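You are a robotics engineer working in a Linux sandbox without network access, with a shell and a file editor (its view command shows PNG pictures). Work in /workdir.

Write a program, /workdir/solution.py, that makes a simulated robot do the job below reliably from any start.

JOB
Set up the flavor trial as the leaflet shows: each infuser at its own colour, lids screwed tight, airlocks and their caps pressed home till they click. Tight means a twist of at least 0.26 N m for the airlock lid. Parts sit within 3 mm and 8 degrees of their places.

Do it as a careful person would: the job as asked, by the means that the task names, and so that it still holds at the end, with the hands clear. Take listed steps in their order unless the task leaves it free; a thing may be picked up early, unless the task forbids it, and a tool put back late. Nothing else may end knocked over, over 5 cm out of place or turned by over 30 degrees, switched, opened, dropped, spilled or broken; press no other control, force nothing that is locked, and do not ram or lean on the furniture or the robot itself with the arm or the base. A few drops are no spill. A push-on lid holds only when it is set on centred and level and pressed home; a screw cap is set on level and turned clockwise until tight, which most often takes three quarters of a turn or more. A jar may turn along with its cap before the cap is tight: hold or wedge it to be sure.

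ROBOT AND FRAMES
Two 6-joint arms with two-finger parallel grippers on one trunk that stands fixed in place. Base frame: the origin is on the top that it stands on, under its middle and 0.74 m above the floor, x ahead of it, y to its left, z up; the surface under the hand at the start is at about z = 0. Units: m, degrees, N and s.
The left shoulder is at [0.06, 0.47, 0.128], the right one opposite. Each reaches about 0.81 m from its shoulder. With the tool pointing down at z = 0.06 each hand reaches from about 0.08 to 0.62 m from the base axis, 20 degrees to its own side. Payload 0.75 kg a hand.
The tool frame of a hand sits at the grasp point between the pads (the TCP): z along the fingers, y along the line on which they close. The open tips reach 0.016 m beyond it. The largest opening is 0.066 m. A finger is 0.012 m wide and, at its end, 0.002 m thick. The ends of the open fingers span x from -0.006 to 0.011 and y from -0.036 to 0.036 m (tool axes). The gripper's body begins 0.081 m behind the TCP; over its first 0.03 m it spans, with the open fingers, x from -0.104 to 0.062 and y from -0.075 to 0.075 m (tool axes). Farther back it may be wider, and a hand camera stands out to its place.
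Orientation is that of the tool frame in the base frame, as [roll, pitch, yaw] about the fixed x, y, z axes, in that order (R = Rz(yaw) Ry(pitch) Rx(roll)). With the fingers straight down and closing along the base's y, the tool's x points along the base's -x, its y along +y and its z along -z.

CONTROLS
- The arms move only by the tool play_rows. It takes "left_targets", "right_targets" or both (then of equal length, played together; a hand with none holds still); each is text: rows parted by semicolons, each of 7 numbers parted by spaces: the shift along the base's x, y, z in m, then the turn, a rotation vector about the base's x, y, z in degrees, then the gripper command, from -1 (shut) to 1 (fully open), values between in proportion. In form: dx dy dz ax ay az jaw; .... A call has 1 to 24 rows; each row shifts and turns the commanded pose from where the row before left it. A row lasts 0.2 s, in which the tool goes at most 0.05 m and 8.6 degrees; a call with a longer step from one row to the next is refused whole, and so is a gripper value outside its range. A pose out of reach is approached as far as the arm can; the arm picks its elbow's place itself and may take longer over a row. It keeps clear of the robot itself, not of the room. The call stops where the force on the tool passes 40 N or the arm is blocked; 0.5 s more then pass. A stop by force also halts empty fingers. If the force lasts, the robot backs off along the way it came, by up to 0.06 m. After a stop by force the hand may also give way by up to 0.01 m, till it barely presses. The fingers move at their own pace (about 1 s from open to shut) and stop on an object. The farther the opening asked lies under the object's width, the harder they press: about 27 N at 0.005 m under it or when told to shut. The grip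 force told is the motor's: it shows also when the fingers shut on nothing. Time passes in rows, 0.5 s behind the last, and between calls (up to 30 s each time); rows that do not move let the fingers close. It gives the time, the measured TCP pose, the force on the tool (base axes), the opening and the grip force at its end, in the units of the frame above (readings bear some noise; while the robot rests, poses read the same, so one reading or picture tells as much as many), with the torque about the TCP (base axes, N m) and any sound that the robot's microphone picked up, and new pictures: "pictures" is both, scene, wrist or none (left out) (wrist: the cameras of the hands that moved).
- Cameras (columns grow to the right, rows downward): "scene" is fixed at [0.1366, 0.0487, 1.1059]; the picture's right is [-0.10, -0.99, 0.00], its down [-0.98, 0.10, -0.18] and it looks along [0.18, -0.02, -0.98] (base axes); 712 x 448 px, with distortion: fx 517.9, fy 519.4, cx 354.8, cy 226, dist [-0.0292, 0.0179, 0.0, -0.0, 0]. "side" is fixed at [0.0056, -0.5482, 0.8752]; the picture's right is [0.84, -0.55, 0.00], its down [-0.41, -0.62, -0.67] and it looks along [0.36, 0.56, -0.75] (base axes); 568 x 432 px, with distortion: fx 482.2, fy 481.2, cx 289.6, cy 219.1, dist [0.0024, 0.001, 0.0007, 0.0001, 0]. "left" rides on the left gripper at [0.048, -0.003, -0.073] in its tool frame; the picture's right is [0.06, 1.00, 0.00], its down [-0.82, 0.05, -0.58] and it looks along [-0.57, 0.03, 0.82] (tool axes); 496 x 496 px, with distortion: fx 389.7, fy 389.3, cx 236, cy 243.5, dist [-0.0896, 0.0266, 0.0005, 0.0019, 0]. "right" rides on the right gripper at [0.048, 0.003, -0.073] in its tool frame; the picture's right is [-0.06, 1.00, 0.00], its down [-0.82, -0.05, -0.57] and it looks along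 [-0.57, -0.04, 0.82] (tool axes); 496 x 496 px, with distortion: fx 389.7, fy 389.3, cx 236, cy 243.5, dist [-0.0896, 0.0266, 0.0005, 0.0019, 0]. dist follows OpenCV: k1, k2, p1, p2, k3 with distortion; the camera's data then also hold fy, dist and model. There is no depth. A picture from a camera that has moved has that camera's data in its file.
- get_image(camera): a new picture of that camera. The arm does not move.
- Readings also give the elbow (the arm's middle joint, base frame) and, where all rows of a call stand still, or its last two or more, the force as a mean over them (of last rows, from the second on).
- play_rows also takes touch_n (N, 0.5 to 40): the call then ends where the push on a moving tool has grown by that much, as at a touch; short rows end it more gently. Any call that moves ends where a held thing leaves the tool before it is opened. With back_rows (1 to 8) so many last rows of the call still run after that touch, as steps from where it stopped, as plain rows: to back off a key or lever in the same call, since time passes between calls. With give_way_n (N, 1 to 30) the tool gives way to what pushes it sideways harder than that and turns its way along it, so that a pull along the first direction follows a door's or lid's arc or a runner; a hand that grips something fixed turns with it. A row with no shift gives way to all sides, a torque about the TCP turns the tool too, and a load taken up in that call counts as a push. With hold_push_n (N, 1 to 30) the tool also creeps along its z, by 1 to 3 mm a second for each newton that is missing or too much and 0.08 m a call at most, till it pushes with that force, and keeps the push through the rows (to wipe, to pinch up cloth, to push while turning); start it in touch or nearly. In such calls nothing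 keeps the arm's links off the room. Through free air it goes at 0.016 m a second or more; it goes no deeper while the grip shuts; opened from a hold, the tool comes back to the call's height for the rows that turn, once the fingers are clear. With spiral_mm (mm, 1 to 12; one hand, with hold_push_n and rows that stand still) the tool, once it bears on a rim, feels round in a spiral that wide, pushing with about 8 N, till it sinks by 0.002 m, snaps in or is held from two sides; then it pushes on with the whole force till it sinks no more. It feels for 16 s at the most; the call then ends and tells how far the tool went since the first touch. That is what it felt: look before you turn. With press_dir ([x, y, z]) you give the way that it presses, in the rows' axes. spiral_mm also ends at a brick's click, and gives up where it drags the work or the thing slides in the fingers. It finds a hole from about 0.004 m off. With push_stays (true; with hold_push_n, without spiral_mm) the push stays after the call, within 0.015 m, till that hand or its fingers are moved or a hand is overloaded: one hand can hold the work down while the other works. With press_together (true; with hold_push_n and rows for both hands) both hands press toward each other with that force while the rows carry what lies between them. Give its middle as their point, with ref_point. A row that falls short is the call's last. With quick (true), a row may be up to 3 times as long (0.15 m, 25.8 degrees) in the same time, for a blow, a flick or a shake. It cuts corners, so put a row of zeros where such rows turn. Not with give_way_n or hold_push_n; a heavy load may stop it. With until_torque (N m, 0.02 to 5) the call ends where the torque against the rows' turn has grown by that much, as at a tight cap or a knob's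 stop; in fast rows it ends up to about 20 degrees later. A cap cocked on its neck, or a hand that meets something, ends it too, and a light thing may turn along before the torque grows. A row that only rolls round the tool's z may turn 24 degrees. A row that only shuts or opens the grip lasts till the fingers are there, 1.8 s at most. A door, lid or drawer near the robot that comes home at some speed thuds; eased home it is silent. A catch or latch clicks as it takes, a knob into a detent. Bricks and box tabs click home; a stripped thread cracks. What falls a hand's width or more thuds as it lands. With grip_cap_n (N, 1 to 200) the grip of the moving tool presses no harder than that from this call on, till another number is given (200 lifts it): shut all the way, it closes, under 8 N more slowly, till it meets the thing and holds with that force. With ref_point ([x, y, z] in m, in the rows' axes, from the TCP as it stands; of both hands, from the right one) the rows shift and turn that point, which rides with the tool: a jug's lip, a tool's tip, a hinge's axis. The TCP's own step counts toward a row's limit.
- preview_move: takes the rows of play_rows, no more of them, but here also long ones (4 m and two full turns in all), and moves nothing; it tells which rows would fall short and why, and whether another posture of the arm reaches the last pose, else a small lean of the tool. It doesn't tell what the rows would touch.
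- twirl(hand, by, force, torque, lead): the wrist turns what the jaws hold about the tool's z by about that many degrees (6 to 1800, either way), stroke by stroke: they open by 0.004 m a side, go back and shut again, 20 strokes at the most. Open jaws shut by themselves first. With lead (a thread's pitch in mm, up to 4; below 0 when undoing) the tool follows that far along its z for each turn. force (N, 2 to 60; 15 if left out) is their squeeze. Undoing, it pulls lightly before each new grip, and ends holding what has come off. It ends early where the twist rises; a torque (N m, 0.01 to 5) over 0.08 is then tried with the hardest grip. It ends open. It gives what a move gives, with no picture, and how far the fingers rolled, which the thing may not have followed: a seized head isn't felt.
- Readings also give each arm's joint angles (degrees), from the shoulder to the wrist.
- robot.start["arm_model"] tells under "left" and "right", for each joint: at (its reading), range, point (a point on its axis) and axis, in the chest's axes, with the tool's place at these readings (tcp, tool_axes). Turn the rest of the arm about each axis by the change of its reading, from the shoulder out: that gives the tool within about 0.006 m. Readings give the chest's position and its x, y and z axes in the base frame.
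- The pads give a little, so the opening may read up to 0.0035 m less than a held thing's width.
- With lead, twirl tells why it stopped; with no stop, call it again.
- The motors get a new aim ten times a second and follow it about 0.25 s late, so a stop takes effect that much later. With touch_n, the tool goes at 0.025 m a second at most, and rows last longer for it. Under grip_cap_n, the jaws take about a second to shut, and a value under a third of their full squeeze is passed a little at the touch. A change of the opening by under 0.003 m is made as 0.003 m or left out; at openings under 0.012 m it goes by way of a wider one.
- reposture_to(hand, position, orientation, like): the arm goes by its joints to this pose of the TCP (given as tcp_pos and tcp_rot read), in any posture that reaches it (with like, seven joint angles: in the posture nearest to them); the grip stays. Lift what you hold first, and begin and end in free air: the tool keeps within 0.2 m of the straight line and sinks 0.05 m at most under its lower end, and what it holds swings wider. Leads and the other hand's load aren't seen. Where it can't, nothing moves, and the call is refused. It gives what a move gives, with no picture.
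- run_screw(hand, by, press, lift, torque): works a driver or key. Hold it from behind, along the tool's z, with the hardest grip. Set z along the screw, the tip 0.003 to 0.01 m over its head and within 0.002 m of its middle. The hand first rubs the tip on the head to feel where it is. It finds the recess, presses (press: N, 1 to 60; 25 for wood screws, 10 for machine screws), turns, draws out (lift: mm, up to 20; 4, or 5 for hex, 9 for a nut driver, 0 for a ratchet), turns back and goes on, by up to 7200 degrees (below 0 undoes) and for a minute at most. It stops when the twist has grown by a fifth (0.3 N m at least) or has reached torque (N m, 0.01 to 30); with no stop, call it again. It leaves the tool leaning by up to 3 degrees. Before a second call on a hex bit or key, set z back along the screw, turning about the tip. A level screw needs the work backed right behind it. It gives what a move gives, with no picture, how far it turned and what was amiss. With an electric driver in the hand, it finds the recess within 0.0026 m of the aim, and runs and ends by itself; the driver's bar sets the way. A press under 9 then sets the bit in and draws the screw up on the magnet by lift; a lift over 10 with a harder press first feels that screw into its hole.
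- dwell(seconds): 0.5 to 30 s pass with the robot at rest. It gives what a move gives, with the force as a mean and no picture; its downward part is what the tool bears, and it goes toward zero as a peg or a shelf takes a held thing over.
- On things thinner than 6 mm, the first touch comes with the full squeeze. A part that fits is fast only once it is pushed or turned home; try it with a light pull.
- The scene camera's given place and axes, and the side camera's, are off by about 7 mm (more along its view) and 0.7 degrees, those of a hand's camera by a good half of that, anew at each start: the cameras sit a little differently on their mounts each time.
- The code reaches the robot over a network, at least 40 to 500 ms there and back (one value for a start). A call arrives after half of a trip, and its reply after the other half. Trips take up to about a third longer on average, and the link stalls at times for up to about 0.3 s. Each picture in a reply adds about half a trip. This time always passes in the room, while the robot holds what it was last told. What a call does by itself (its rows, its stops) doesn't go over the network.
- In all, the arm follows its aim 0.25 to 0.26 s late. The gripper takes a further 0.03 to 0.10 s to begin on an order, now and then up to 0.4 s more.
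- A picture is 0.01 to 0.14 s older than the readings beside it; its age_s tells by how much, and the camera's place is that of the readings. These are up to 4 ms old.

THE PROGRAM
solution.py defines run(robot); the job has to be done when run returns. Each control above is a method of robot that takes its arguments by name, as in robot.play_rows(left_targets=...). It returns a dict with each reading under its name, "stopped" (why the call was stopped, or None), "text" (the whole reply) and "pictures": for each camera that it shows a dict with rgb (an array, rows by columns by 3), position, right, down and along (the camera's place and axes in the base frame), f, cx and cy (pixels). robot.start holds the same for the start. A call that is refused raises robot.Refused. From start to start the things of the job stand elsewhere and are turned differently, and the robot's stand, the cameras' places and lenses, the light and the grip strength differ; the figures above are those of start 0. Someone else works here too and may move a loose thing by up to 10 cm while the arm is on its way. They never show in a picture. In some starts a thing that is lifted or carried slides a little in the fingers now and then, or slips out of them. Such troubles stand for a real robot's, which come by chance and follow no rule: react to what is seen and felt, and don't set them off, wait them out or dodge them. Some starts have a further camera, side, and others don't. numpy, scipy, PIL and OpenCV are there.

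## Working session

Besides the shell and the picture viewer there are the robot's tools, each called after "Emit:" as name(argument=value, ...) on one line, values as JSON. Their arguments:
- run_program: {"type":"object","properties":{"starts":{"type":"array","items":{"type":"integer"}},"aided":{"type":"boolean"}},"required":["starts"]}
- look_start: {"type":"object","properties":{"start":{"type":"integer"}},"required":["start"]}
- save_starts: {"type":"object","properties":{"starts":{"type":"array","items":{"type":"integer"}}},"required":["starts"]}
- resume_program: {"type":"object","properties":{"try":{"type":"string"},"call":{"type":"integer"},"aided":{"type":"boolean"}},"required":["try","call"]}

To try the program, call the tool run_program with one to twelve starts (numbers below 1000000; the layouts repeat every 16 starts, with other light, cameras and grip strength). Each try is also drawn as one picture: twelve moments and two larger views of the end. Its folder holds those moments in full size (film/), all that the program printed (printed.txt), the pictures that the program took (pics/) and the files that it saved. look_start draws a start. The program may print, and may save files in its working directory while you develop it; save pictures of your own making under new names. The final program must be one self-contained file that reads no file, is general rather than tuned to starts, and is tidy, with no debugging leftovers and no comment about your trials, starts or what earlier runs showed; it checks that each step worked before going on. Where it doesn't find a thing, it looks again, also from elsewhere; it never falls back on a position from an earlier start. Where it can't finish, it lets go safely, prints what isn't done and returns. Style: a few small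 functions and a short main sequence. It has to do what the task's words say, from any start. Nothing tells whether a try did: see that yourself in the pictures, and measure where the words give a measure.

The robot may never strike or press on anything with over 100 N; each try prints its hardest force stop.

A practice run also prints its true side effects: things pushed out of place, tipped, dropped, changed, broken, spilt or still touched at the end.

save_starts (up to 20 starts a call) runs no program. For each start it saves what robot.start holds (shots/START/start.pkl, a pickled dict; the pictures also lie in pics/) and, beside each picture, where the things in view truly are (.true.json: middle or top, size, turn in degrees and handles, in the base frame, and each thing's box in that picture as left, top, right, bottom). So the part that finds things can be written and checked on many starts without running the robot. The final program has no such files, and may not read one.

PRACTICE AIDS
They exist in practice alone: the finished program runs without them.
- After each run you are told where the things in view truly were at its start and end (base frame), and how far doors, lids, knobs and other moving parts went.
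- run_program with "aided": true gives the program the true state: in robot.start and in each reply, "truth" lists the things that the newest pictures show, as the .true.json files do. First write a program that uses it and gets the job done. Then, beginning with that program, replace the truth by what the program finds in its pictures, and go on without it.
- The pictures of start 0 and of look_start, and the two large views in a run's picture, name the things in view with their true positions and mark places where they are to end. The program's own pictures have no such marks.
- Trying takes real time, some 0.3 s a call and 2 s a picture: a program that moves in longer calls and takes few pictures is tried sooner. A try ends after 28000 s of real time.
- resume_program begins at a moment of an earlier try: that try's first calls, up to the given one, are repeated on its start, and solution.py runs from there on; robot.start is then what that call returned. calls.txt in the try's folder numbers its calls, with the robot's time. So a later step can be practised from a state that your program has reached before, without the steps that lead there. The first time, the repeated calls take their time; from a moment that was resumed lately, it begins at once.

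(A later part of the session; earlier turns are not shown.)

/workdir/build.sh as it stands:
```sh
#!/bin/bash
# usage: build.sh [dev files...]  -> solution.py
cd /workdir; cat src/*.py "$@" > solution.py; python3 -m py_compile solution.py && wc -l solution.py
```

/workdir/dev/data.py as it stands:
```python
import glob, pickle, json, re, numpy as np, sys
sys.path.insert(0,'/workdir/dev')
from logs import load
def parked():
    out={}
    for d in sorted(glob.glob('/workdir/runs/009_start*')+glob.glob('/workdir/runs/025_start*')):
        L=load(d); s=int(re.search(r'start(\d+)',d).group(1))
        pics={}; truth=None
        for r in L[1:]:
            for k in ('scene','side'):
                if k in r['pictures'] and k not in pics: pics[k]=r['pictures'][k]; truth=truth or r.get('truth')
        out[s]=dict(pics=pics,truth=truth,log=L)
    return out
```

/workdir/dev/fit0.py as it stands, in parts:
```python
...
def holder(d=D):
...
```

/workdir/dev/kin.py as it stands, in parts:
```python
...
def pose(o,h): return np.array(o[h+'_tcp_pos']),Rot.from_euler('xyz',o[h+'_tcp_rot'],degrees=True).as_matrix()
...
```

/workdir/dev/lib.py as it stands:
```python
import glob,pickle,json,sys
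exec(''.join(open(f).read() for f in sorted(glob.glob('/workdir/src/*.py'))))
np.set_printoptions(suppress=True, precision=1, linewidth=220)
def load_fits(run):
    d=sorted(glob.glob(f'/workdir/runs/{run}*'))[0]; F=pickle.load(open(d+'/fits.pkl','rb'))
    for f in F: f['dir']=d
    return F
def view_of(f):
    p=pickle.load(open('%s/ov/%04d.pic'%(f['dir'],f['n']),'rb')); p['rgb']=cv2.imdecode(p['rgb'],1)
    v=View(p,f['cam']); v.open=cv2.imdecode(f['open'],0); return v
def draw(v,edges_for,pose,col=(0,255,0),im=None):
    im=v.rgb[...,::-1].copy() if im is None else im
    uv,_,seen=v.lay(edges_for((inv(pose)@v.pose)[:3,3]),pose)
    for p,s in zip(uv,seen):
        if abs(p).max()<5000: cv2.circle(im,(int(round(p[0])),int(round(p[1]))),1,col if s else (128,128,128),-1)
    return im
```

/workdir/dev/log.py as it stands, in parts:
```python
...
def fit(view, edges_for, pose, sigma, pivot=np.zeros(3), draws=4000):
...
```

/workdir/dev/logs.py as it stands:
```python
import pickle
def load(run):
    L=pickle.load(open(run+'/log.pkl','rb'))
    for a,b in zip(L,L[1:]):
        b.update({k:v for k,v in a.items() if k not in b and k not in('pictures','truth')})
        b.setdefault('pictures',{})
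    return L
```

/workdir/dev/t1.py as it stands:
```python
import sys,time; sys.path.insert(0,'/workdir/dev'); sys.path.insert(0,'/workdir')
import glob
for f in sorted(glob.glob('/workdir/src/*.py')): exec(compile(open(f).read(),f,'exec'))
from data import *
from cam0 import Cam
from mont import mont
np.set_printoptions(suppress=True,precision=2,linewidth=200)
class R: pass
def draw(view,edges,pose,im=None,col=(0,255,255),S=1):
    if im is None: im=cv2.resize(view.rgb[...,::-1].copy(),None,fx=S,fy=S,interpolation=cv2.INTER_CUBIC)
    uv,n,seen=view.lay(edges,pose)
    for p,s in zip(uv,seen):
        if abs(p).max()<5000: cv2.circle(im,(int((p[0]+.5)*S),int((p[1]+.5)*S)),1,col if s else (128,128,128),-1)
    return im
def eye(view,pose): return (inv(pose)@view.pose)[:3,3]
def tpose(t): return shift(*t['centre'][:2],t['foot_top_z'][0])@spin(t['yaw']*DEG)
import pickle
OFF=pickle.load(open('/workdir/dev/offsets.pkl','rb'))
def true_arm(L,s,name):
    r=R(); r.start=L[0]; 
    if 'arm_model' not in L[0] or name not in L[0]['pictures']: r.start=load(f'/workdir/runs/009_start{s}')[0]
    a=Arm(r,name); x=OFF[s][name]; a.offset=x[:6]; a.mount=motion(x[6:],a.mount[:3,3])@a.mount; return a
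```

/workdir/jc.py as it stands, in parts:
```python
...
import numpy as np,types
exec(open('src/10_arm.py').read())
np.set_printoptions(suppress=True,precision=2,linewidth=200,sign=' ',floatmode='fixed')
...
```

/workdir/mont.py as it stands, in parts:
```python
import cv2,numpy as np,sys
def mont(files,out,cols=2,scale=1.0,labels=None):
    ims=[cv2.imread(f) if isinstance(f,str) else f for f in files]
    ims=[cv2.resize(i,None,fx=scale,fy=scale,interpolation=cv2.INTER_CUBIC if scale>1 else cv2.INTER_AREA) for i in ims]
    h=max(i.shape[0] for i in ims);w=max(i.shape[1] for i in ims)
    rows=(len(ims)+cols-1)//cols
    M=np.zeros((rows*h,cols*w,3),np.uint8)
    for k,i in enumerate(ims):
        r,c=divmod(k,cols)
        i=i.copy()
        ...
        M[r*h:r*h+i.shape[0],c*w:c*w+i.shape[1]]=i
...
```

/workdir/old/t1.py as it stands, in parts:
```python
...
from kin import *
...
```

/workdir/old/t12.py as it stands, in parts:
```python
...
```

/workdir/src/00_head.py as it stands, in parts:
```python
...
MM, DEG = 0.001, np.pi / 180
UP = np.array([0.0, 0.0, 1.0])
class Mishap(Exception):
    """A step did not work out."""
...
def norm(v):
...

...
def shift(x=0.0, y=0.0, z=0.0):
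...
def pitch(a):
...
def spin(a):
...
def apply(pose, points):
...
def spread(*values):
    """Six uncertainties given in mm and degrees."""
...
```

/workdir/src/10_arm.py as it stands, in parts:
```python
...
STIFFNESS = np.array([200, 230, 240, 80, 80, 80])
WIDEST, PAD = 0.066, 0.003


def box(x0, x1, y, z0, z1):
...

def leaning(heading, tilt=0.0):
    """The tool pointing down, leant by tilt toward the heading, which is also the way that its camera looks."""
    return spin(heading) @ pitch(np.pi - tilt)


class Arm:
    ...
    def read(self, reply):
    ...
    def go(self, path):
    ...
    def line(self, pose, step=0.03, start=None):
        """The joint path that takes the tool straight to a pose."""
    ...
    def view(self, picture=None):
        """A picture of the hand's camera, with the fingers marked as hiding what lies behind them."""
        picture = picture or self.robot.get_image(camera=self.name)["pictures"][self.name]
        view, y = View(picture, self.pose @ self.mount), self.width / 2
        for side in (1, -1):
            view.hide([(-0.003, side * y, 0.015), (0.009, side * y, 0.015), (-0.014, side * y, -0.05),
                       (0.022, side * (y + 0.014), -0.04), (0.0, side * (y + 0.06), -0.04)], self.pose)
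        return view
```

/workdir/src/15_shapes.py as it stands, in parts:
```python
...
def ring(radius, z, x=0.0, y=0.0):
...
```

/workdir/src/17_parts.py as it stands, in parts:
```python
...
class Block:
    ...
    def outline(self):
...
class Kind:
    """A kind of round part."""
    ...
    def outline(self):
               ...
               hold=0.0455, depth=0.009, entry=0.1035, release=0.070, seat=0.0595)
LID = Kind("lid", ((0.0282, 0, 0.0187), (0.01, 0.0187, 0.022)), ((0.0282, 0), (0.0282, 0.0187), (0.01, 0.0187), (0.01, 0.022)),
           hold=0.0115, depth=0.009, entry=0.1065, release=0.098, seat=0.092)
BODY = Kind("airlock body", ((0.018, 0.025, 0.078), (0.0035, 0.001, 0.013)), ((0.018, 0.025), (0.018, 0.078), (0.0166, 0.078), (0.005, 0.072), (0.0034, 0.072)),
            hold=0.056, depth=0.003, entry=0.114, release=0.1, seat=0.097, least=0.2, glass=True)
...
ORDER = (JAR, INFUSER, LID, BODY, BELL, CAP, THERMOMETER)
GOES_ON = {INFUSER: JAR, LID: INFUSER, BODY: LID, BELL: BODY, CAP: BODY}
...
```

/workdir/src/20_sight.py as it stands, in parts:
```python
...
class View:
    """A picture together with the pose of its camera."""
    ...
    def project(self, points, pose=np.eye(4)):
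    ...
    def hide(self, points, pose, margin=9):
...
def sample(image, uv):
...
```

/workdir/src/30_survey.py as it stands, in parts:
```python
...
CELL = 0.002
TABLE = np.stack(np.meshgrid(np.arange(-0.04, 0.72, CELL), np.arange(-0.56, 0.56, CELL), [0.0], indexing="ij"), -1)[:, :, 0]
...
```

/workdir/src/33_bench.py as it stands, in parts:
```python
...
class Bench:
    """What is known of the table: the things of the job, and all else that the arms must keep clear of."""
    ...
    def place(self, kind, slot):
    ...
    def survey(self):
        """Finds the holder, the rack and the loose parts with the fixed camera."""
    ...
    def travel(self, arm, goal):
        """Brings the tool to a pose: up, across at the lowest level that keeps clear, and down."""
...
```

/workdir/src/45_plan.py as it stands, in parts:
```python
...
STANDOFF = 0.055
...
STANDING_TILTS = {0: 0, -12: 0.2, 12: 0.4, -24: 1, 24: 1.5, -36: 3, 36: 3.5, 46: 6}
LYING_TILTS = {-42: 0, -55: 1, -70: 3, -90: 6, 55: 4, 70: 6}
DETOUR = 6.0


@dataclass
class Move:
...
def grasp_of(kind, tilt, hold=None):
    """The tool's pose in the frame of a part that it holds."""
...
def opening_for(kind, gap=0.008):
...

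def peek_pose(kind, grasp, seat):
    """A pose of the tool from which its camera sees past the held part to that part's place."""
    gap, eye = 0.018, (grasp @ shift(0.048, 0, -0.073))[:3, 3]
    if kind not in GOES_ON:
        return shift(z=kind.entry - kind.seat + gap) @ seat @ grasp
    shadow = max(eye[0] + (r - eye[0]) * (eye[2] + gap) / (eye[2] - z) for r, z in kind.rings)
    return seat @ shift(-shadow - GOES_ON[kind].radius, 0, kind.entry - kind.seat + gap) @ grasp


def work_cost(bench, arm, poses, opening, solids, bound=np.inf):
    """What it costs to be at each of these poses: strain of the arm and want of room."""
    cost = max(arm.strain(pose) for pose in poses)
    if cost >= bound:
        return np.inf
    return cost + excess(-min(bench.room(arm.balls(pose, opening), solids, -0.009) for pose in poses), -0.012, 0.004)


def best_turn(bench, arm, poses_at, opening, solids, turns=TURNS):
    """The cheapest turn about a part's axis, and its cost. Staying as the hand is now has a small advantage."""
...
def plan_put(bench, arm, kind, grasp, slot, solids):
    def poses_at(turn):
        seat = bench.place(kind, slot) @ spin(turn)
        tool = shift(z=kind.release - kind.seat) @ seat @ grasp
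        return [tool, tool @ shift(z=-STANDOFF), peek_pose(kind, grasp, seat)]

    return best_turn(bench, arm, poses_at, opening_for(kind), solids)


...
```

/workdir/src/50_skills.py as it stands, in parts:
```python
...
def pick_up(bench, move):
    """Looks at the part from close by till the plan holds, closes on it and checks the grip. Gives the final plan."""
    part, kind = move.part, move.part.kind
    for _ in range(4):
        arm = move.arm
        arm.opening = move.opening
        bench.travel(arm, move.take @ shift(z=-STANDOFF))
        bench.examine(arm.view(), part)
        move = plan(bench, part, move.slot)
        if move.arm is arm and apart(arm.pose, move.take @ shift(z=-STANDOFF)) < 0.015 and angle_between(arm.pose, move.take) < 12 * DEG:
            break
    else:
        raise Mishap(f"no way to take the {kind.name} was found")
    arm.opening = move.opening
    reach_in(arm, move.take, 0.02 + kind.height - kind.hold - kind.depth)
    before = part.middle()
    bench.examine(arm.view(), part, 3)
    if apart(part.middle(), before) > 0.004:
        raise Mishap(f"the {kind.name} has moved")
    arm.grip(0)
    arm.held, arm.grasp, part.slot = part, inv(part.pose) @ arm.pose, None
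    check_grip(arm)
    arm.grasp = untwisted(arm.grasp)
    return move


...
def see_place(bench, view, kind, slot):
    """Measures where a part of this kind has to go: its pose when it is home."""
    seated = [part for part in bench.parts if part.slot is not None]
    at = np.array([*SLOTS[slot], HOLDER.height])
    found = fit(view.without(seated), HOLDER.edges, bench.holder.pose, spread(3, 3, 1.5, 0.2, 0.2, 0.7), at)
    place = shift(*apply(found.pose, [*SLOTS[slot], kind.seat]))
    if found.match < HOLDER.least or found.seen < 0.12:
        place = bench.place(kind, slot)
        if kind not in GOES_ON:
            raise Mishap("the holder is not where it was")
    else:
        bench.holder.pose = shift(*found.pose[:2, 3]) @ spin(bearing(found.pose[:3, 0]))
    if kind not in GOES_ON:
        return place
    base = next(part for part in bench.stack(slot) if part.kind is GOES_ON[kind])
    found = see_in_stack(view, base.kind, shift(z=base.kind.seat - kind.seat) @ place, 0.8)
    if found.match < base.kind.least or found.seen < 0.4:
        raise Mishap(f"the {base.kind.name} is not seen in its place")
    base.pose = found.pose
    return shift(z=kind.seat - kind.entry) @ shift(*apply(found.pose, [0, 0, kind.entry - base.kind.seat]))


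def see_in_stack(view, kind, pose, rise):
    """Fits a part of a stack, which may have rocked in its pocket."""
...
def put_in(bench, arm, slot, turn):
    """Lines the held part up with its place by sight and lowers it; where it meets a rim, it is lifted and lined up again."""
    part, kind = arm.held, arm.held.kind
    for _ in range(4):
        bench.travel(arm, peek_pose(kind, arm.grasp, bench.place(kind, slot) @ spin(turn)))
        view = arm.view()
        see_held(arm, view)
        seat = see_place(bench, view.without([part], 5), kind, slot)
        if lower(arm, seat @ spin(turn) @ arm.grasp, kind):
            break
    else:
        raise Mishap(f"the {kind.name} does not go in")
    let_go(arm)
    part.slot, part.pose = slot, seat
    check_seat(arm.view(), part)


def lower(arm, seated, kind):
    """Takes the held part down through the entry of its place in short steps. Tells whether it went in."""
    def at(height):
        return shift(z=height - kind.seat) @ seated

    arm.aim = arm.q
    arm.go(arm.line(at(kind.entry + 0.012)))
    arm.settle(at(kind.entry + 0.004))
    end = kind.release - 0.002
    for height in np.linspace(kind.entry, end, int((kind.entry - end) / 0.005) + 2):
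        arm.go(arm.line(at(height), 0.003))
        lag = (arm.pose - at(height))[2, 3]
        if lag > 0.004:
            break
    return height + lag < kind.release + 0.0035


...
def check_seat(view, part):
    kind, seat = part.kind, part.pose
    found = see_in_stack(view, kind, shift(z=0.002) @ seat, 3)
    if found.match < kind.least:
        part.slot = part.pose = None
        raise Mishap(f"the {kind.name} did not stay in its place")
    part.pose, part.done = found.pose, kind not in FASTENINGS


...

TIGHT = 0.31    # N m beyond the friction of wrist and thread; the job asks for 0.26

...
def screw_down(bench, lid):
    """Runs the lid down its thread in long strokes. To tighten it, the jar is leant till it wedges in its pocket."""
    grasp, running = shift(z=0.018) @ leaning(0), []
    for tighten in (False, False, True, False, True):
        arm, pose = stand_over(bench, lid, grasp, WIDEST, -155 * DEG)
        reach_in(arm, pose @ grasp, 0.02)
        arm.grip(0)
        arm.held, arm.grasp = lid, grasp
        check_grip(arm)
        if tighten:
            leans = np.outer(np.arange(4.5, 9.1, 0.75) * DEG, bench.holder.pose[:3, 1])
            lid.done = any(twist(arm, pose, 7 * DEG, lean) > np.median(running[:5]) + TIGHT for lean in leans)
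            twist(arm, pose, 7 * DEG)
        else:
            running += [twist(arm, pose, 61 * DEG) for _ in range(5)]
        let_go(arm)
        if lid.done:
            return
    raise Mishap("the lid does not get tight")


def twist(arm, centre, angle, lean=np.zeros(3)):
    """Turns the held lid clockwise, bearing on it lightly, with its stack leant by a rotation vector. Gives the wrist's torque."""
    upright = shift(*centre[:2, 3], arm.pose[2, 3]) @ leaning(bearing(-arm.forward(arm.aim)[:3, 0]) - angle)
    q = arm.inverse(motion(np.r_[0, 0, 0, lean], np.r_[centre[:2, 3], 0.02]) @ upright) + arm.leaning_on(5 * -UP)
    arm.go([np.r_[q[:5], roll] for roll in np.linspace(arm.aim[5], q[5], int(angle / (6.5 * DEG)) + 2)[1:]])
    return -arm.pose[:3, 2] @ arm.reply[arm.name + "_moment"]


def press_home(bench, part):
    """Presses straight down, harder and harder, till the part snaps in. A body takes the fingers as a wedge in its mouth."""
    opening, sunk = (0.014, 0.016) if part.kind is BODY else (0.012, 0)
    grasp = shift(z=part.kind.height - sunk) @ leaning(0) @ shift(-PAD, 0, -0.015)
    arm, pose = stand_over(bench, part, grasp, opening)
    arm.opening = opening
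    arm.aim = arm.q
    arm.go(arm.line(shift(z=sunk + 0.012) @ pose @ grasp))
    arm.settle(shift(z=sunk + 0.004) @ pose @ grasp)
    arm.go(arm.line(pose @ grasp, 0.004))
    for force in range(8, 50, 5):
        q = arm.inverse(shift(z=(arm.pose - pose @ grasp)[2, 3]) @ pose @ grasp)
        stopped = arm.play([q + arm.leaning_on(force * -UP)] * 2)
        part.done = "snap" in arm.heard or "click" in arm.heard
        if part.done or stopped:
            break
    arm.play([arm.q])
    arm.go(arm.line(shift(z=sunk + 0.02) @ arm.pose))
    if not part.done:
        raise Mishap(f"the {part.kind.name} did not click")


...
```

View /workdir/v/a.png

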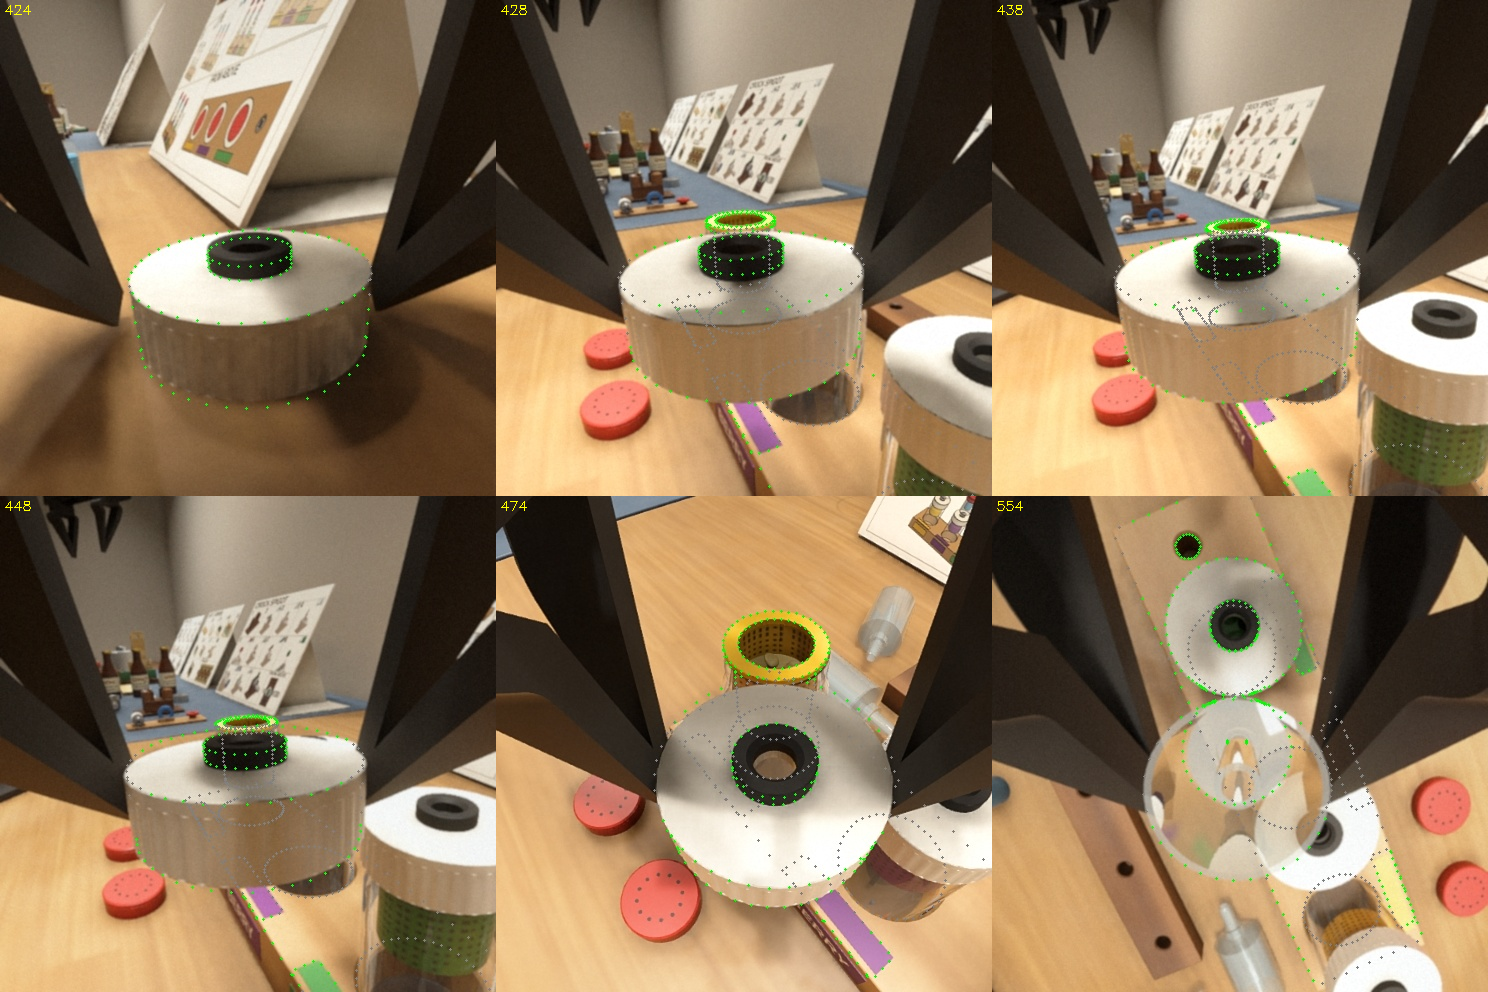

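```bash
cd /workdir && cat > dev/t14.py <<'E'
exec(open('/workdir/dev/lib.py').read())
F=[f for f in load_fits('033') if f['kind']=='lid' and f['who'] in('examine','see_held') or f['kind']=='lid' and f['n'] in (364,401,486,554,630)]
V=[view_of(f) for f in F]
def mk(p):
    r,zt,rg,zg,rh,rb=np.array(p)*MM
    return Kind('l',((r,0,zt),(rg,zt,zg)),((rb,0),(r,zt),(rg,zt),(rg,zg),(rh,zg)),0,0,0,0,0)
def sc(p,show=False):
    K=mk(p); out=[]
    for f,v in zip(F,V):
        g=fit(v,K.edges,f['pose'],spread(2,2,2,3,3,.01),UP*.01,draws=600 if show else 0); out.append(g.match)
        if show: f['pose']=g.pose
    if show: print(p,[(f['n'],round(m,2)) for f,m in zip(F,out)])
    return np.mean(out)
p=[28.2,17.2,10,22,6,28.2]; print(sc(p,True))
for it in range(3):
    for k in (1,2,3,4,5):
        c=[(sc(p[:k]+[round(p[k]+d,2)]+p[k+1:]),round(p[k]+d,2)) for d in (-.8,-.4,-.2,0,.2,.4,.8)]; p[k]=max(c)[1]
    print(sc(p,True))
cv2.imwrite('v/a.png',np.hstack([draw(v,mk(p).edges,f['pose'])[::-1,::-1] for f,v in zip(F,V) if f['n'] in (428,474,554)][:3]))
E
python3 dev/t14.py
```

```text
[28.2, 17.2, 10, 22, 6, 28.2] [(364, np.float64(0.68)), (401, np.float64(0.69)), (418, np.float64(0.64)), (424, np.float64(0.6)), (428, np.float64(0.61)), (438, np.float64(0.6)), (448, np.float64(0.55)), (451, np.float64(0.61)), (464, np.float64(0.66)), (470, np.float64(0.6)), (474, np.float64(0.62)), (486, np.float64(0.68)), (554, np.float64(0.73)), (630, np.float64(0.73))]
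0.6429836514632508
[28.2, 17.2, 9.8, 22.2, 6.8, 27.4] [(364, np.float64(0.76)), (401, np.float64(0.78)), (418, np.float64(0.69)), (424, np.float64(0.62)), (428, np.float64(0.65)), (438, np.float64(0.63)), (448, np.float64(0.59)), (451, np.float64(0.65)), (464, np.float64(0.78)), (470, np.float64(0.76)), (474, np.float64(0.72)), (486, np.float64(0.77)), (554, np.float64(0.76)), (630, np.float64(0.79))]
0.7095317696702004
[28.2, 17.4, 9.8, 22.4, 6.6, 27.0] [(364, np.float64(0.78)), (401, np.float64(0.79)), (418, np.float64(0.72)), (424, np.float64(0.66)), (428, np.float64(0.69)), (438, np.float64(0.66)), (448, np.float64(0.6)), (451, np.float64(0.66)), (464, np.float64(0.79)), (470, np.float64(0.77)), (474, np.float64(0.72)), (486, np.float64(0.78)), (554, np.float64(0.77)), (630, np.float64(0.8))]
0.7282447172426222
[28.2, 17.4, 9.8, 22.4, 6.6, 27.0] [(364, np.float64(0.78)), (401, np.float64(0.79)), (418, np.float64(0.72)), (424, np.float64(0.66)), (428, np.float64(0.69)), (438, np.float64(0.67)), (448, np.float64(0.6)), (451, np.float64(0.66)), (464, np.float64(0.79)), (470, np.float64(0.77)), (474, np.float64(0.72)), (486, np.float64(0.78)), (554, np.float64(0.77)), (630, np.float64(0.8))]
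0.7285163542391201
```

View /workdir/v/a.png

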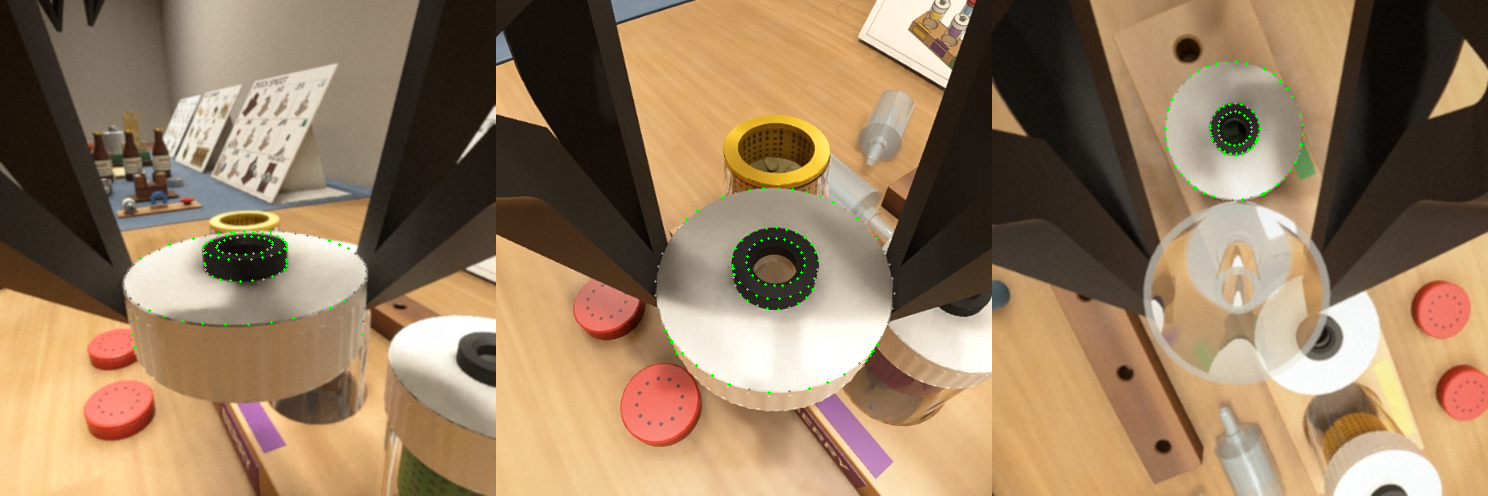

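```bash
cd /workdir && python3 - <<'E'
def sub(p,*pairs):
    s=open(p).read()
    for a,b in zip(pairs[::2],pairs[1::2]):
        assert s.count(a)==1,(p,a,s.count(a)); s=s.replace(a,b)
    open(p,'w').write(s)
open('dev/sub.py','w').write('''def sub(p,*pairs):
    p='/workdir/'+p; s=open(p).read()
    for a,b in zip(pairs[::2],pairs[1::2]):
        assert s.count(a)==1,(p,a,s.count(a)); s=s.replace(a,b)
    open(p,'w').write(s)
def between(p,a,b,new):
    p='/workdir/'+p; s=open(p).read(); i=s.index(a); j=s.index(b,i+1) if b else len(s); open(p,'w').write(s[:i]+new+s[j:])
''')
exec(open('dev/sub.py').read())
sub('src/17_parts.py','((0.0282, 0, 0.0187), (0.01, 0.0187, 0.022)), ((0.0282, 0), (0.0282, 0.0187), (0.01, 0.0187), (0.01, 0.022)),',
 '((0.0282, 0, 0.0172), (0.0098, 0.0172, 0.022)), ((0.0282, 0), (0.0282, 0.0172), (0.0098, 0.0172), (0.0098, 0.022), (0.0066, 0.022)),')
between('src/45_plan.py','def peek_pose','def work_cost','''def peek_pose(kind, grasp):
    """The nearest pose of the tool, in the frame of the part when home, from which its camera sees past the held part to its place."""
    def slopes(points):
        p = apply(inv(grasp @ CAMERA), points)
        return p[:, 0] / p[:, 2]

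    held, reach = slopes(kind.outline()), GOES_ON.get(kind, kind).radius
    for back, gap in sorted(product(np.arange(-0.05, 0.2, 0.005), (0.018, 0.03, 0.042)), key=norm):
        base = slopes([(back + x, 0, -gap) for x in (-reach, reach)])
        if kind not in GOES_ON or abs(base).max() < 0.56 and (base.min() > held.max() or base.max() < held.min()):
            break
    return shift(-back, 0, kind.entry - kind.seat + gap) @ grasp


''')
sub('src/45_plan.py','''    def poses_at(turn):
        seat = bench.place(kind, slot) @ spin(turn)
        tool = shift(z=kind.release - kind.seat) @ seat @ grasp
        return [tool, tool @ shift(z=-STANDOFF), peek_pose(kind, grasp, seat)]

    return best_turn(bench, arm, poses_at, opening_for(kind), solids)
''','''    tool = shift(z=kind.release - kind.seat) @ grasp
    poses = np.array([tool, tool @ shift(z=-STANDOFF), peek_pose(kind, grasp)])
    return best_turn(bench, arm, lambda t: bench.place(kind, slot) @ spin(t) @ poses, opening_for(kind), solids)
''')
sub('src/10_arm.py','WIDEST, PAD = 0.066, 0.003\n','WIDEST, PAD = 0.066, 0.003\nCAMERA = shift(0.048, 0, -0.073) @ pitch(-35 * DEG)\n')
sub('src/50_skills.py','''    for _ in range(4):
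        bench.travel(arm, peek_pose(kind, arm.grasp, bench.place(kind, slot) @ spin(turn)))''','''    for aside in MM * np.array([(0, 0), (0, 0), (1.3, 0), (-1.3, 0), (0, 1.3), (0, -1.3)]):
        bench.travel(arm, bench.place(kind, slot) @ spin(turn) @ peek_pose(kind, arm.grasp))''',
'if lower(arm, seat @ spin(turn) @ arm.grasp, kind):','if lower(arm, seat @ spin(turn) @ shift(*aside) @ arm.grasp, kind):',
'return height + lag < kind.release + 0.0035','return height + lag < min(kind.release + 0.007, (kind.release + kind.entry) / 2)',
'found.seen < 0.4:\n        raise Mishap(f"the {base','found.seen < 0.25:\n        raise Mishap(f"the {base',
'found = see_in_stack(view, kind, shift(z=0.002) @ seat, 3)','found = see_in_stack(view, kind, *((shift(z=0.003) @ seat, 3) if kind is LID else (seat, 1.2)))',
'''            leans = np.outer(np.arange(4.5, 9.1, 0.75) * DEG, bench.holder.pose[:3, 1])
            lid.done = any(twist(arm, pose, 7 * DEG, lean) > np.median(running[:5]) + TIGHT for lean in leans)
            twist(arm, pose, 7 * DEG)
''','''            lid.done = tighten(arm, pose, bench.holder.pose[:3, 1], np.median(running[:5])) > TIGHT
''','for tighten in (False','for finishing in (False','if tighten:','if finishing:',
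'def twist(arm, centre','''def tighten(arm, centre, axis, friction):
    """Leans the stack about an axis, step by step, while turning its lid, and sets it upright again. Gives the largest twist."""
    most = 0
    for lean in np.arange(4.5, 9.1, 0.75) * DEG:
        most = max(most, twist(arm, centre, 7 * DEG, lean * axis) - friction)
        if most > 1.3 * TIGHT:
            break
    twist(arm, centre, 7 * DEG)
    return most


def twist(arm, centre''','TIGHT = 0.31 ','TIGHT = 0.3 ',
'(0.014, 0.016) if part.kind is BODY','(0.014, 0.01) if part.kind is BODY',
'''    arm.go(arm.line(pose @ grasp, 0.004))
    for force''','''    arm.go(arm.line(shift(z=0.001) @ pose @ grasp, 0.004))
    for force''')
E
cat > dev/t15.py <<'E'
exec(open('/workdir/dev/lib.py').read())
for k in ORDER:
    print(k.name,[(t,tuple(((peek_pose(k,grasp_of(k,t))-grasp_of(k,t))[[0,2],3]*1000-[0,(k.entry-k.seat)*1000]).round().astype(int).tolist())) for t in sorted(LYING_TILTS if k is BODY else STANDING_TILTS)])
E
python3 dev/t15.py; echo '{"resume":["033_start16",657],"mishaps":4}' > dev/cfg.json; ./build.sh dev/log.py
```

```text
jar [(-36, (0, 18)), (-24, (0, 18)), (-12, (0, 18)), (0, (0, 18)), (12, (0, 18)), (24, (0, 18)), (36, (0, 18)), (46, (0, 18))]
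infuser [(-36, (-60, 18)), (-24, (-75, 18)), (-12, (-90, 18)), (0, (-110, 18)), (12, (-130, 18)), (24, (-170, 18)), (36, (-195, 42)), (46, (-195, 42))]
lid [(-36, (-65, 42)), (-24, (-70, 18)), (-12, (-80, 18)), (0, (-90, 18)), (12, (-105, 18)), (24, (-125, 18)), (36, (-170, 18)), (46, (-195, 42))]
airlock body [(-90, (-195, 42)), (-70, (-195, 42)), (-55, (-195, 42)), (-42, (-50, 18)), (55, (-195, 42)), (70, (-195, 42))]
airlock bell [(-36, (-30, 18)), (-24, (35, 18)), (-12, (25, 30)), (0, (-70, 18)), (12, (-90, 18)), (24, (-120, 18)), (36, (-175, 18)), (46, (-195, 42))]
airlock cap [(-36, (-45, 18)), (-24, (-50, 18)), (-12, (-55, 18)), (0, (-65, 18)), (12, (-75, 18)), (24, (-90, 18)), (36, (-125, 18)), (46, (5, 18))]
thermometer [(-36, (0, 18)), (-24, (0, 18)), (-12, (0, 18)), (0, (0, 18)), (12, (0, 18)), (24, (0, 18)), (36, (0, 18)), (46, (0, 18))]
1329 solution.py
```

```bash
cd /workdir && python3 - <<'E'
exec(open('dev/sub.py').read())
between('src/45_plan.py','def peek_pose','def work_cost','''def peek_pose(kind, grasp):
    """A near pose of the tool, in the frame of the part when home, from which its camera sees past the held part to its place."""
    def slopes(points):
        p = apply(inv(grasp @ CAMERA), points)
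        return p[..., 0] / p[..., 2]

    ways = np.array(list(product(np.arange(-0.15, 0.06, 0.005) if kind in GOES_ON else [0], [0], (0.018, 0.03, 0.042))))
    held, base = slopes(kind.outline()), slopes(ring(GOES_ON.get(kind, kind).radius, 0)[:, :3] - ways[:, None])
    hidden = (abs(base) > 0.6) | (base > held.min()) & (base < held.max())
    return shift(*ways[np.argmin(norm(ways) + 0.2 * hidden.mean(1) * (kind in GOES_ON))]) @ shift(z=kind.entry - kind.seat) @ grasp


''')
E
python3 dev/t15.py; ./build.sh dev/log.py
```

```text
jar [(-36, (0, 18)), (-24, (0, 18)), (-12, (0, 18)), (0, (0, 18)), (12, (0, 18)), (24, (0, 18)), (36, (0, 18)), (46, (0, 18))]
infuser [(-36, (-60, 18)), (-24, (-75, 18)), (-12, (-90, 18)), (0, (-110, 18)), (12, (-130, 18)), (24, (-15, 18)), (36, (0, 18)), (46, (0, 18))]
lid [(-36, (-65, 30)), (-24, (-70, 18)), (-12, (-80, 18)), (0, (-90, 18)), (12, (-105, 18)), (24, (-125, 18)), (36, (0, 18)), (46, (-20, 42))]
airlock body [(-90, (5, 18)), (-70, (-15, 42)), (-55, (-40, 30)), (-42, (-50, 18)), (55, (0, 18)), (70, (0, 18))]
airlock bell [(-36, (-30, 18)), (-24, (35, 18)), (-12, (25, 30)), (0, (15, 42)), (12, (-90, 18)), (24, (15, 18)), (36, (10, 18)), (46, (5, 18))]
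airlock cap [(-36, (-45, 18)), (-24, (-50, 18)), (-12, (-55, 18)), (0, (-65, 18)), (12, (-75, 18)), (24, (-90, 18)), (36, (-10, 42)), (46, (5, 18))]
thermometer [(-36, (0, 18)), (-24, (0, 18)), (-12, (0, 18)), (0, (0, 18)), (12, (0, 18)), (24, (0, 18)), (36, (0, 18)), (46, (0, 18))]
1327 solution.py
```

```bash
cd /workdir && python3 - <<'E'
exec(open('dev/sub.py').read())
between('src/45_plan.py','def peek_pose','def work_cost','''def peek_pose(kind, grasp):
    """A near pose of the tool, in the frame of the part when home, from which its camera sees past the held part to its place."""
    def pixels(points):
        p = apply(inv(grasp @ CAMERA), points)
        return 50 + 83 * p[..., :2] / p[..., 2:]

    way, sight = PEEKS[norm(PEEKS).argmin()], np.ones((100, 100), np.uint8)
    if kind in GOES_ON:
        for shape in (kind.outline(), *apply(grasp, finger_outlines(2 * kind.radius))):
            cv2.fillConvexPoly(sight, cv2.convexHull(pixels(shape).astype(np.int32)), 0)
        seen = sample(sight, pixels(ring(GOES_ON[kind].radius, 0)[::2, :3] - PEEKS[:, None])).mean(1)
        way = PEEKS[np.argmin(norm(PEEKS) - 0.2 * seen)]
    return shift(*way) @ shift(z=kind.entry - kind.seat) @ grasp


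''')
sub('src/45_plan.py','DETOUR = 6.0\n','DETOUR = 6.0\nPEEKS = MM * np.array(list(product(range(-130, 60, 10), range(0, 80, 10), (18, 30, 42))))\n')
between('src/10_arm.py','        view, y = View(picture','        return view','''        view = View(picture, self.pose @ self.mount)
        for finger in finger_outlines(self.width):
            view.hide(finger, self.pose)
''')
sub('src/10_arm.py','def leaning(heading','''def finger_outlines(opening):
    """The corners of what each finger hides from the hand's camera, in the tool frame."""
    corners = np.array([(-0.003, 0, 0.015), (0.009, 0, 0.015), (-0.014, 0, -0.05), (0.022, 0.014, -0.04), (0, 0.06, -0.04)]) + [0, opening / 2, 0]
    return np.array([corners, corners * [1, -1, 1]])


def leaning(heading''')
sub('dev/t15.py','[[0,2],3]*1000-[0,','[:3,3]*1000-[0,0,')
E
python3 dev/t15.py; ./build.sh dev/log.py
```

```text
jar [(-36, (0, 0, 18)), (-24, (0, 0, 18)), (-12, (0, 0, 18)), (0, (0, 0, 18)), (12, (0, 0, 18)), (24, (0, 0, 18)), (36, (0, 0, 18)), (46, (0, 0, 18))]
infuser [(-36, (-60, 0, 18)), (-24, (30, 60, 18)), (-12, (20, 60, 18)), (0, (0, 60, 30)), (12, (-10, 60, 30)), (24, (-40, 70, 30)), (36, (-40, 60, 30)), (46, (-70, 70, 18))]
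lid [(-36, (-60, 20, 30)), (-24, (-60, 30, 18)), (-12, (-70, 30, 18)), (0, (-90, 0, 18)), (12, (-100, 30, 18)), (24, (0, 30, 18)), (36, (0, 30, 18)), (46, (-30, 40, 42))]
airlock body [(-90, (10, 0, 30)), (-70, (-10, 0, 18)), (-55, (-40, 0, 30)), (-42, (-50, 0, 18)), (55, (-90, 70, 18)), (70, (-130, 70, 18))]
airlock bell [(-36, (-30, 0, 30)), (-24, (30, 10, 18)), (-12, (20, 20, 18)), (0, (10, 30, 18)), (12, (0, 30, 18)), (24, (-10, 30, 30)), (36, (-20, 40, 18)), (46, (-20, 40, 18))]
airlock cap [(-36, (-50, 0, 18)), (-24, (-50, 0, 18)), (-12, (20, 40, 18)), (0, (10, 40, 42)), (12, (10, 40, 18)), (24, (10, 40, 18)), (36, (0, 10, 30)), (46, (10, 0, 18))]
thermometer [(-36, (0, 0, 18)), (-24, (0, 0, 18)), (-12, (0, 0, 18)), (0, (0, 0, 18)), (12, (0, 0, 18)), (24, (0, 0, 18)), (36, (0, 0, 18)), (46, (0, 0, 18))]
1336 solution.py
```

Emit:
resume_program(try="033_start16", call=657, aided=true)

```text
start 16: the program ran to its end; ended at 1128 s after 38 calls; force stops 0; side effects: trial rack is still touched; picture: runs/034_start16/film.png
truly, at the start (base frame, m): jar holder middle [0.33, 0.04, 0.017], turned -90.0 degrees; trial jar middle [0.13, 0.026, 0.048], turned -160.0 degrees; ginger infuser middle [0.456, 0.291, 0.024], turned 6.0 degrees; airlock bell middle [0.479, -0.149, 0.019], turned 88.0 degrees; trial jar middle [0.384, 0.421, 0.048], turned -169.0 degrees; berry infuser middle [0.279, 0.444, 0.024], turned 23.0 degrees; airlock bell middle [0.524, -0.013, 0.019], turned 76.0 degrees; trial jar middle [0.489, 0.406, 0.048], turned -41.0 degrees; mint infuser middle [0.343, 0.323, 0.024], turned -74.0 degrees; airlock bell middle [0.092, -0.085, 0.019], turned 157.0 degrees; stick thermometer middle [0.455, -0.05, 0.067],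 turned -90.0 degrees; airlock lid middle [0.232, -0.248, 0.011], turned 132.0 degrees; airlock body middle [0.407, 0.162, 0.018], turned -157.0 degrees; airlock cap middle [0.235, 0.197, 0.006], turned 169.0 degrees; airlock lid middle [0.337, -0.193, 0.011], turned -29.0 degrees; airlock body middle [0.484, 0.2, 0.018], turned 142.0 degrees
truly, at the end (base frame, m): jar holder middle [0.328, 0.039, 0.017], turned -90.0 degrees; trial jar middle [0.332, -0.032, 0.056], turned 58.0 degrees; ginger infuser middle [0.332, 0.158, 0.083], turned -104.0 degrees; airlock bell middle [0.479, -0.149, 0.019], turned 88.0 degrees; trial jar middle [0.332, 0.158, 0.056], turned 87.0 degrees; airlock bell middle [0.524, -0.013, 0.019], turned 76.0 degrees; trial jar middle [0.333, 0.063, 0.056], turned -124.0 degrees; airlock bell middle [0.092, -0.085, 0.019], turned 157.0 degrees; stick thermometer middle [0.457, -0.055, 0.067], turned -90.0 degrees; airlock lid middle [0.332, -0.032, 0.103], turned 0.0 degrees; airlock body middle [0.404, 0.072, 0.018], turned 179.0 degrees; airlock cap middle [0.235, 0.197, 0.006], turned 169.0 degrees; airlock lid middle [0.333, 0.063, 0.103], turned 64.0 degrees; airlock body middle [0.332, 0.158, 0.136], turned -118.0 degrees; airlock cap middle [0.232, 0.125, 0.006], turned -116.0 degrees; airlock lid middle [0.332, 0.158, 0.103], turned -11.0 degrees
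Trying again: the airlock body is not where it was
Trying again: the fingers came down on something
Trying again: the fingers came down on something
```

```bash
cd /workdir && cat runs/034_start16/dev.txt | cut -c1-210
```

```text
[657] === advance airlock body t 0
[657] pick_up airlock body left slot 1 tilt -42 head -70 open 45 cost 5.2 turn 190 at [407.8 166.6  20. ]
[660]   fit examine body 0.25/1.00 moved [ -1.2 -10.4  -1.2] tilt 84.7
[660]   fit refine holder 0.39/0.60 moved [-2.7  0.5 -0.8] tilt 0.1 | err [-0.2 -0.3 -1.3] tilt 0
[660]   fit refine rack 0.55/0.67 moved [-0.3  2.3 -0.6] tilt 0.0
[663]   fit examine body 0.13/1.00 moved [ 8.9  1.4 -0.7] tilt 84.4
[663] !!! MISHAP the airlock body is not where it was
[665] === advance airlock body t 1079
[669] pick_up airlock body left slot 1 tilt -70 head -83 open 45 cost 28.1 turn 180 at [406.  76.  18.]
[672]   fit examine body 0.47/1.00 moved [-2.3 -2.   2. ] tilt 89.5 | err [-0.3  2.   2. ] tilt 90
[672]   fit refine rack 0.54/0.72 moved [ 0.7 -2.3  1.7] tilt 0.0
[677] !!! MISHAP the fingers came down on something
[679] === advance airlock body t 1107
[679] pick_up airlock body left slot 1 tilt -70 head -84 open 45 cost 22.9 turn 180 at [403.7  74.   20. ]
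[682]   fit examine body 0.46/1.00 moved [-0.3  0.6 -0.6] tilt 89.6 | err [-0.5  2.6  1.4] tilt 90
[682]   fit refine rack 0.58/0.56 moved [0.4 1.7 0.1] tilt 0.0
[686] !!! MISHAP the fingers came down on something
[688] === advance airlock body t 1119
[688] pick_up airlock body left slot 1 tilt -70 head -84 open 45 cost 21.6 turn 180 at [403.5  74.6  19.4]
[691]   fit examine body 0.45/1.00 moved [ 0.4 -0.2 -0. ] tilt 89.6 | err [-0.1  2.4  1.3] tilt 90
[691]   fit refine rack 0.62/0.54 moved [ 1.1 -1.   0.2] tilt 0.0
[695] !!! MISHAP the fingers came down on something
[695] END t 1128 real 45
```

View /workdir/runs/034_start16/film.png

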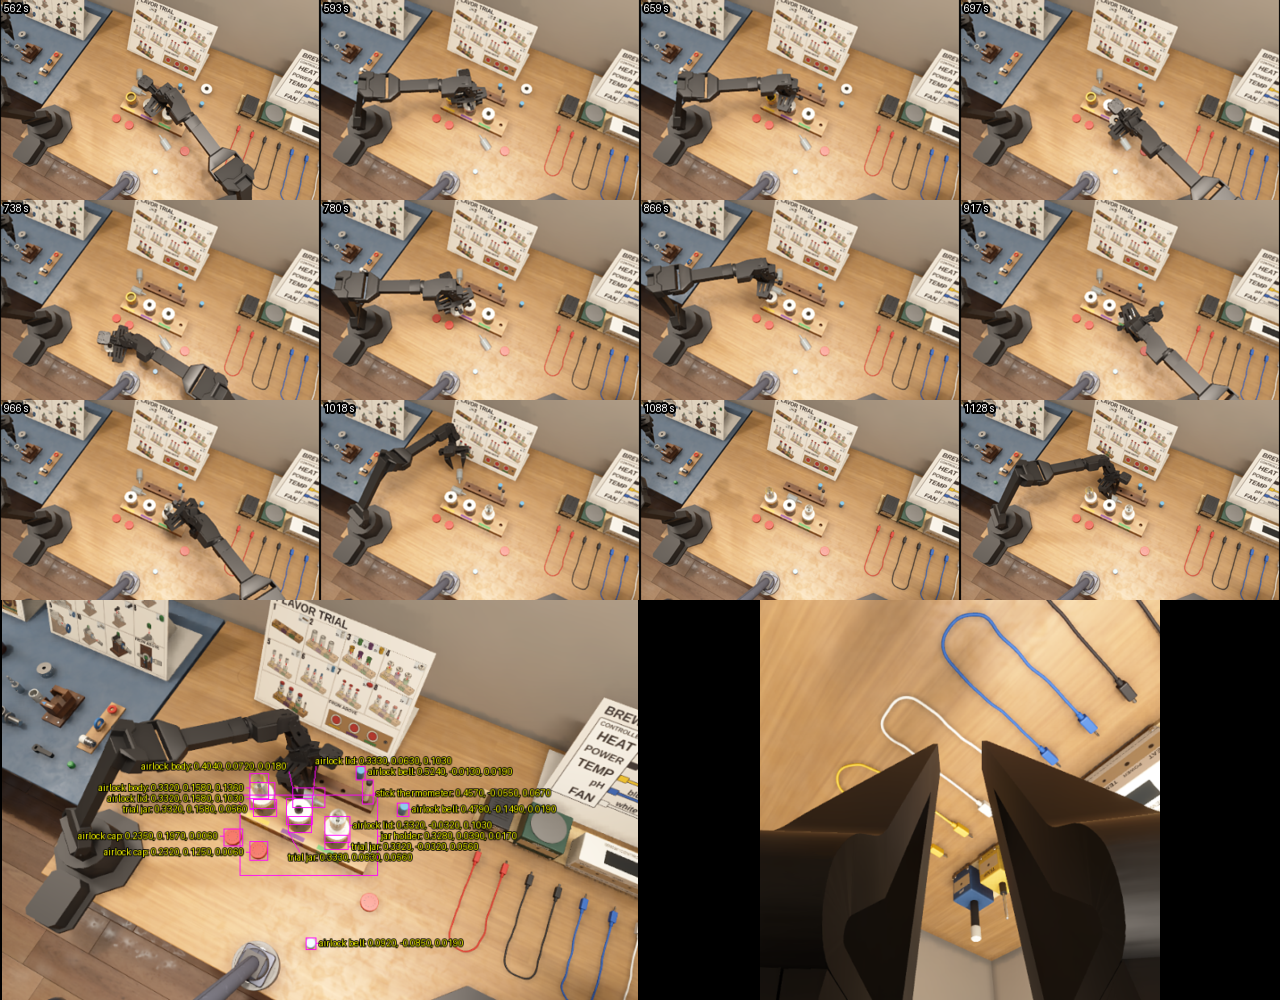

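```bash
cd /workdir && cat dev/t12.py; cat runs/034_start16/calls.log | sed -n 8,22p | cut -c1-150
```

```text
exec(open('/workdir/dev/t1.py').read())
D=parked()
class Fake:
    def __init__(s,d): s.start=d['log'][0]; s.d=d
    def get_image(s,camera): return {'pictures':s.d['pics']}
Bench.park=lambda s,a:None
for s in map(int,sys.argv[1:]):
    b=Bench(Fake(D[s])); b.survey(); b.thermometer.pose=min((shift(*apply(b.rack.pose,[x,0,.003])) for x in(-.0895,.0895)),key=lambda p:p[1,3]); t0=time.time(); line=[]
    for kind in ORDER:
        line.append(kind.name.split()[-1][:4])
        for n in range(6):
            if all(p.slot is not None for p in b.parts if p.kind is kind): break
            m=next_move(b,kind); g=untwisted(inv(m.part.pose)@m.take); tilt=np.arctan2(g[0,2],-g[2,2])/DEG
            line.append('%s%d:%.0f/%.0f%s'%(m.arm.name[0],m.slot,tilt,m.cost,'*' if m.turn is None else ''))
            if m.turn is None:
                m.arm.held,m.arm.grasp=m.part,g; m.part.pose=plan_stop(b,m.arm,m.slot); m.arm.held=None
            else: m.part.slot=m.slot; m.part.pose=b.place(kind,m.slot)
    print(s,' '.join(line),'t%.0f'%(time.time()-t0),flush=True)
667 l park<survey [246.6 653.9 333.5] F [4.6 5.  6.2] w 51.9
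668 l anchor<park [246.1 654.1 333.2] F [5.5 4.3 6.4] w 51.9
670 l travel<pick_up [420.7 102.4  74.6] F [ 1.8 -2.   3.5] w 44.9 bod[404, 72, 18]/90/179
671 l travel<pick_up [427.6 108.1  65.6] F [ 3.8 -2.4  2.3] w 44.9 bod[404, 72, 18]/90/179
673 l reach_in<pick_up [415.3  94.6  56.6] F [ 0.8 -0.8  3.1] w 44.9 bod[404, 72, 18]/90/179
674 l settle<reach_in [420.3  97.8  56.2] F [ 3.7 -1.6  3.6] w 44.9 bod[404, 72, 18]/90/179
675 l settle<reach_in [416.2  96.   56.5] F [ 2.5 -0.7  2.9] w 44.9 bod[404, 72, 18]/90/179
676 l settle<reach_in [417.2  97.1  57.1] F [ 2.1 -1.4  3.6] w 44.9 bod[404, 72, 18]/90/179
677 l reach_in<pick_up [409.   86.3  33.7] F [ 4.   2.1 17.4] w 43.5 bod[404, 72, 18]/90/179
678 l recover<run [407.9  86.4  35.4] F [-5.1  3.4 -2.4] w 44.9 bod[404, 72, 18]/90/179
679 l recover<run [416.7  97.8  56.7] F [-0.1  0.7 -4.7] w 44.9 bod[404, 72, 18]/90/179
680 l travel<pick_up [422.4 103.1  84.6] F [ 1.6 -0.3  3.1] w 44.9 bod[404, 72, 18]/90/179
681 l travel<pick_up [423.2 102.3  69.8] F [ 1.8 -1.5  3.6] w 44.9 bod[404, 72, 18]/90/179
683 l reach_in<pick_up [414.8  94.8  54.1] F [ 1.8 -1.4  3.7] w 44.9 bod[404, 72, 18]/90/179
684 l settle<reach_in [417.9  98.9  52.4] F [ 5.9 -3.9  2.3] w 44.9 bod[404, 72, 18]/90/179
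```

```bash
cd /workdir && cat > dev/t16.py <<'E'
exec(open('/workdir/dev/t1.py').read())
D=parked()
class Fake:
    def __init__(s,d): s.start=d['log'][0]; s.d=d
    def get_image(s,camera): return {'pictures':s.d['pics']}
Bench.park=lambda s,a:None
B={}; ims=[]
for s in range(16,32):
    b=Bench(Fake(D[s])); b.survey()
    v=View(D[s]['pics']['scene']); uv=v.project(TABLE); im=sample(v.rgb,uv)[...,::-1].copy()
    im=cv2.resize(im,None,fx=1.5,fy=1.5)
    for p in b.parts:
        if p.kind is BODY:
            a,c=[((apply(p.pose,[0,0,z])-TABLE[0,0])/CELL*1.5)[1::-1].astype(int) for z in (0.078,0)]
            cv2.arrowedLine(im,tuple(a.tolist()),tuple(c.tolist()),(0,0,255),1)
    ims.append(im[60:520,160:680][::-1,::-1].copy())
    b.robot=None
    for a in b.arms: a.robot=None; a.reply=None
    B[s]=dict(holder=b.holder.pose,rack=b.rack.pose,parts=[p.pose for p in b.parts],clutter=b.clutter,tags=b.tags)
pickle.dump(B,open('/workdir/dev/benches.pkl','wb'))
mont(ims,'v/a.png',cols=4,scale=.9,labels=[str(s-16) for s in range(16,32)])
E
python3 dev/t16.py
```

```text
(no output)
```

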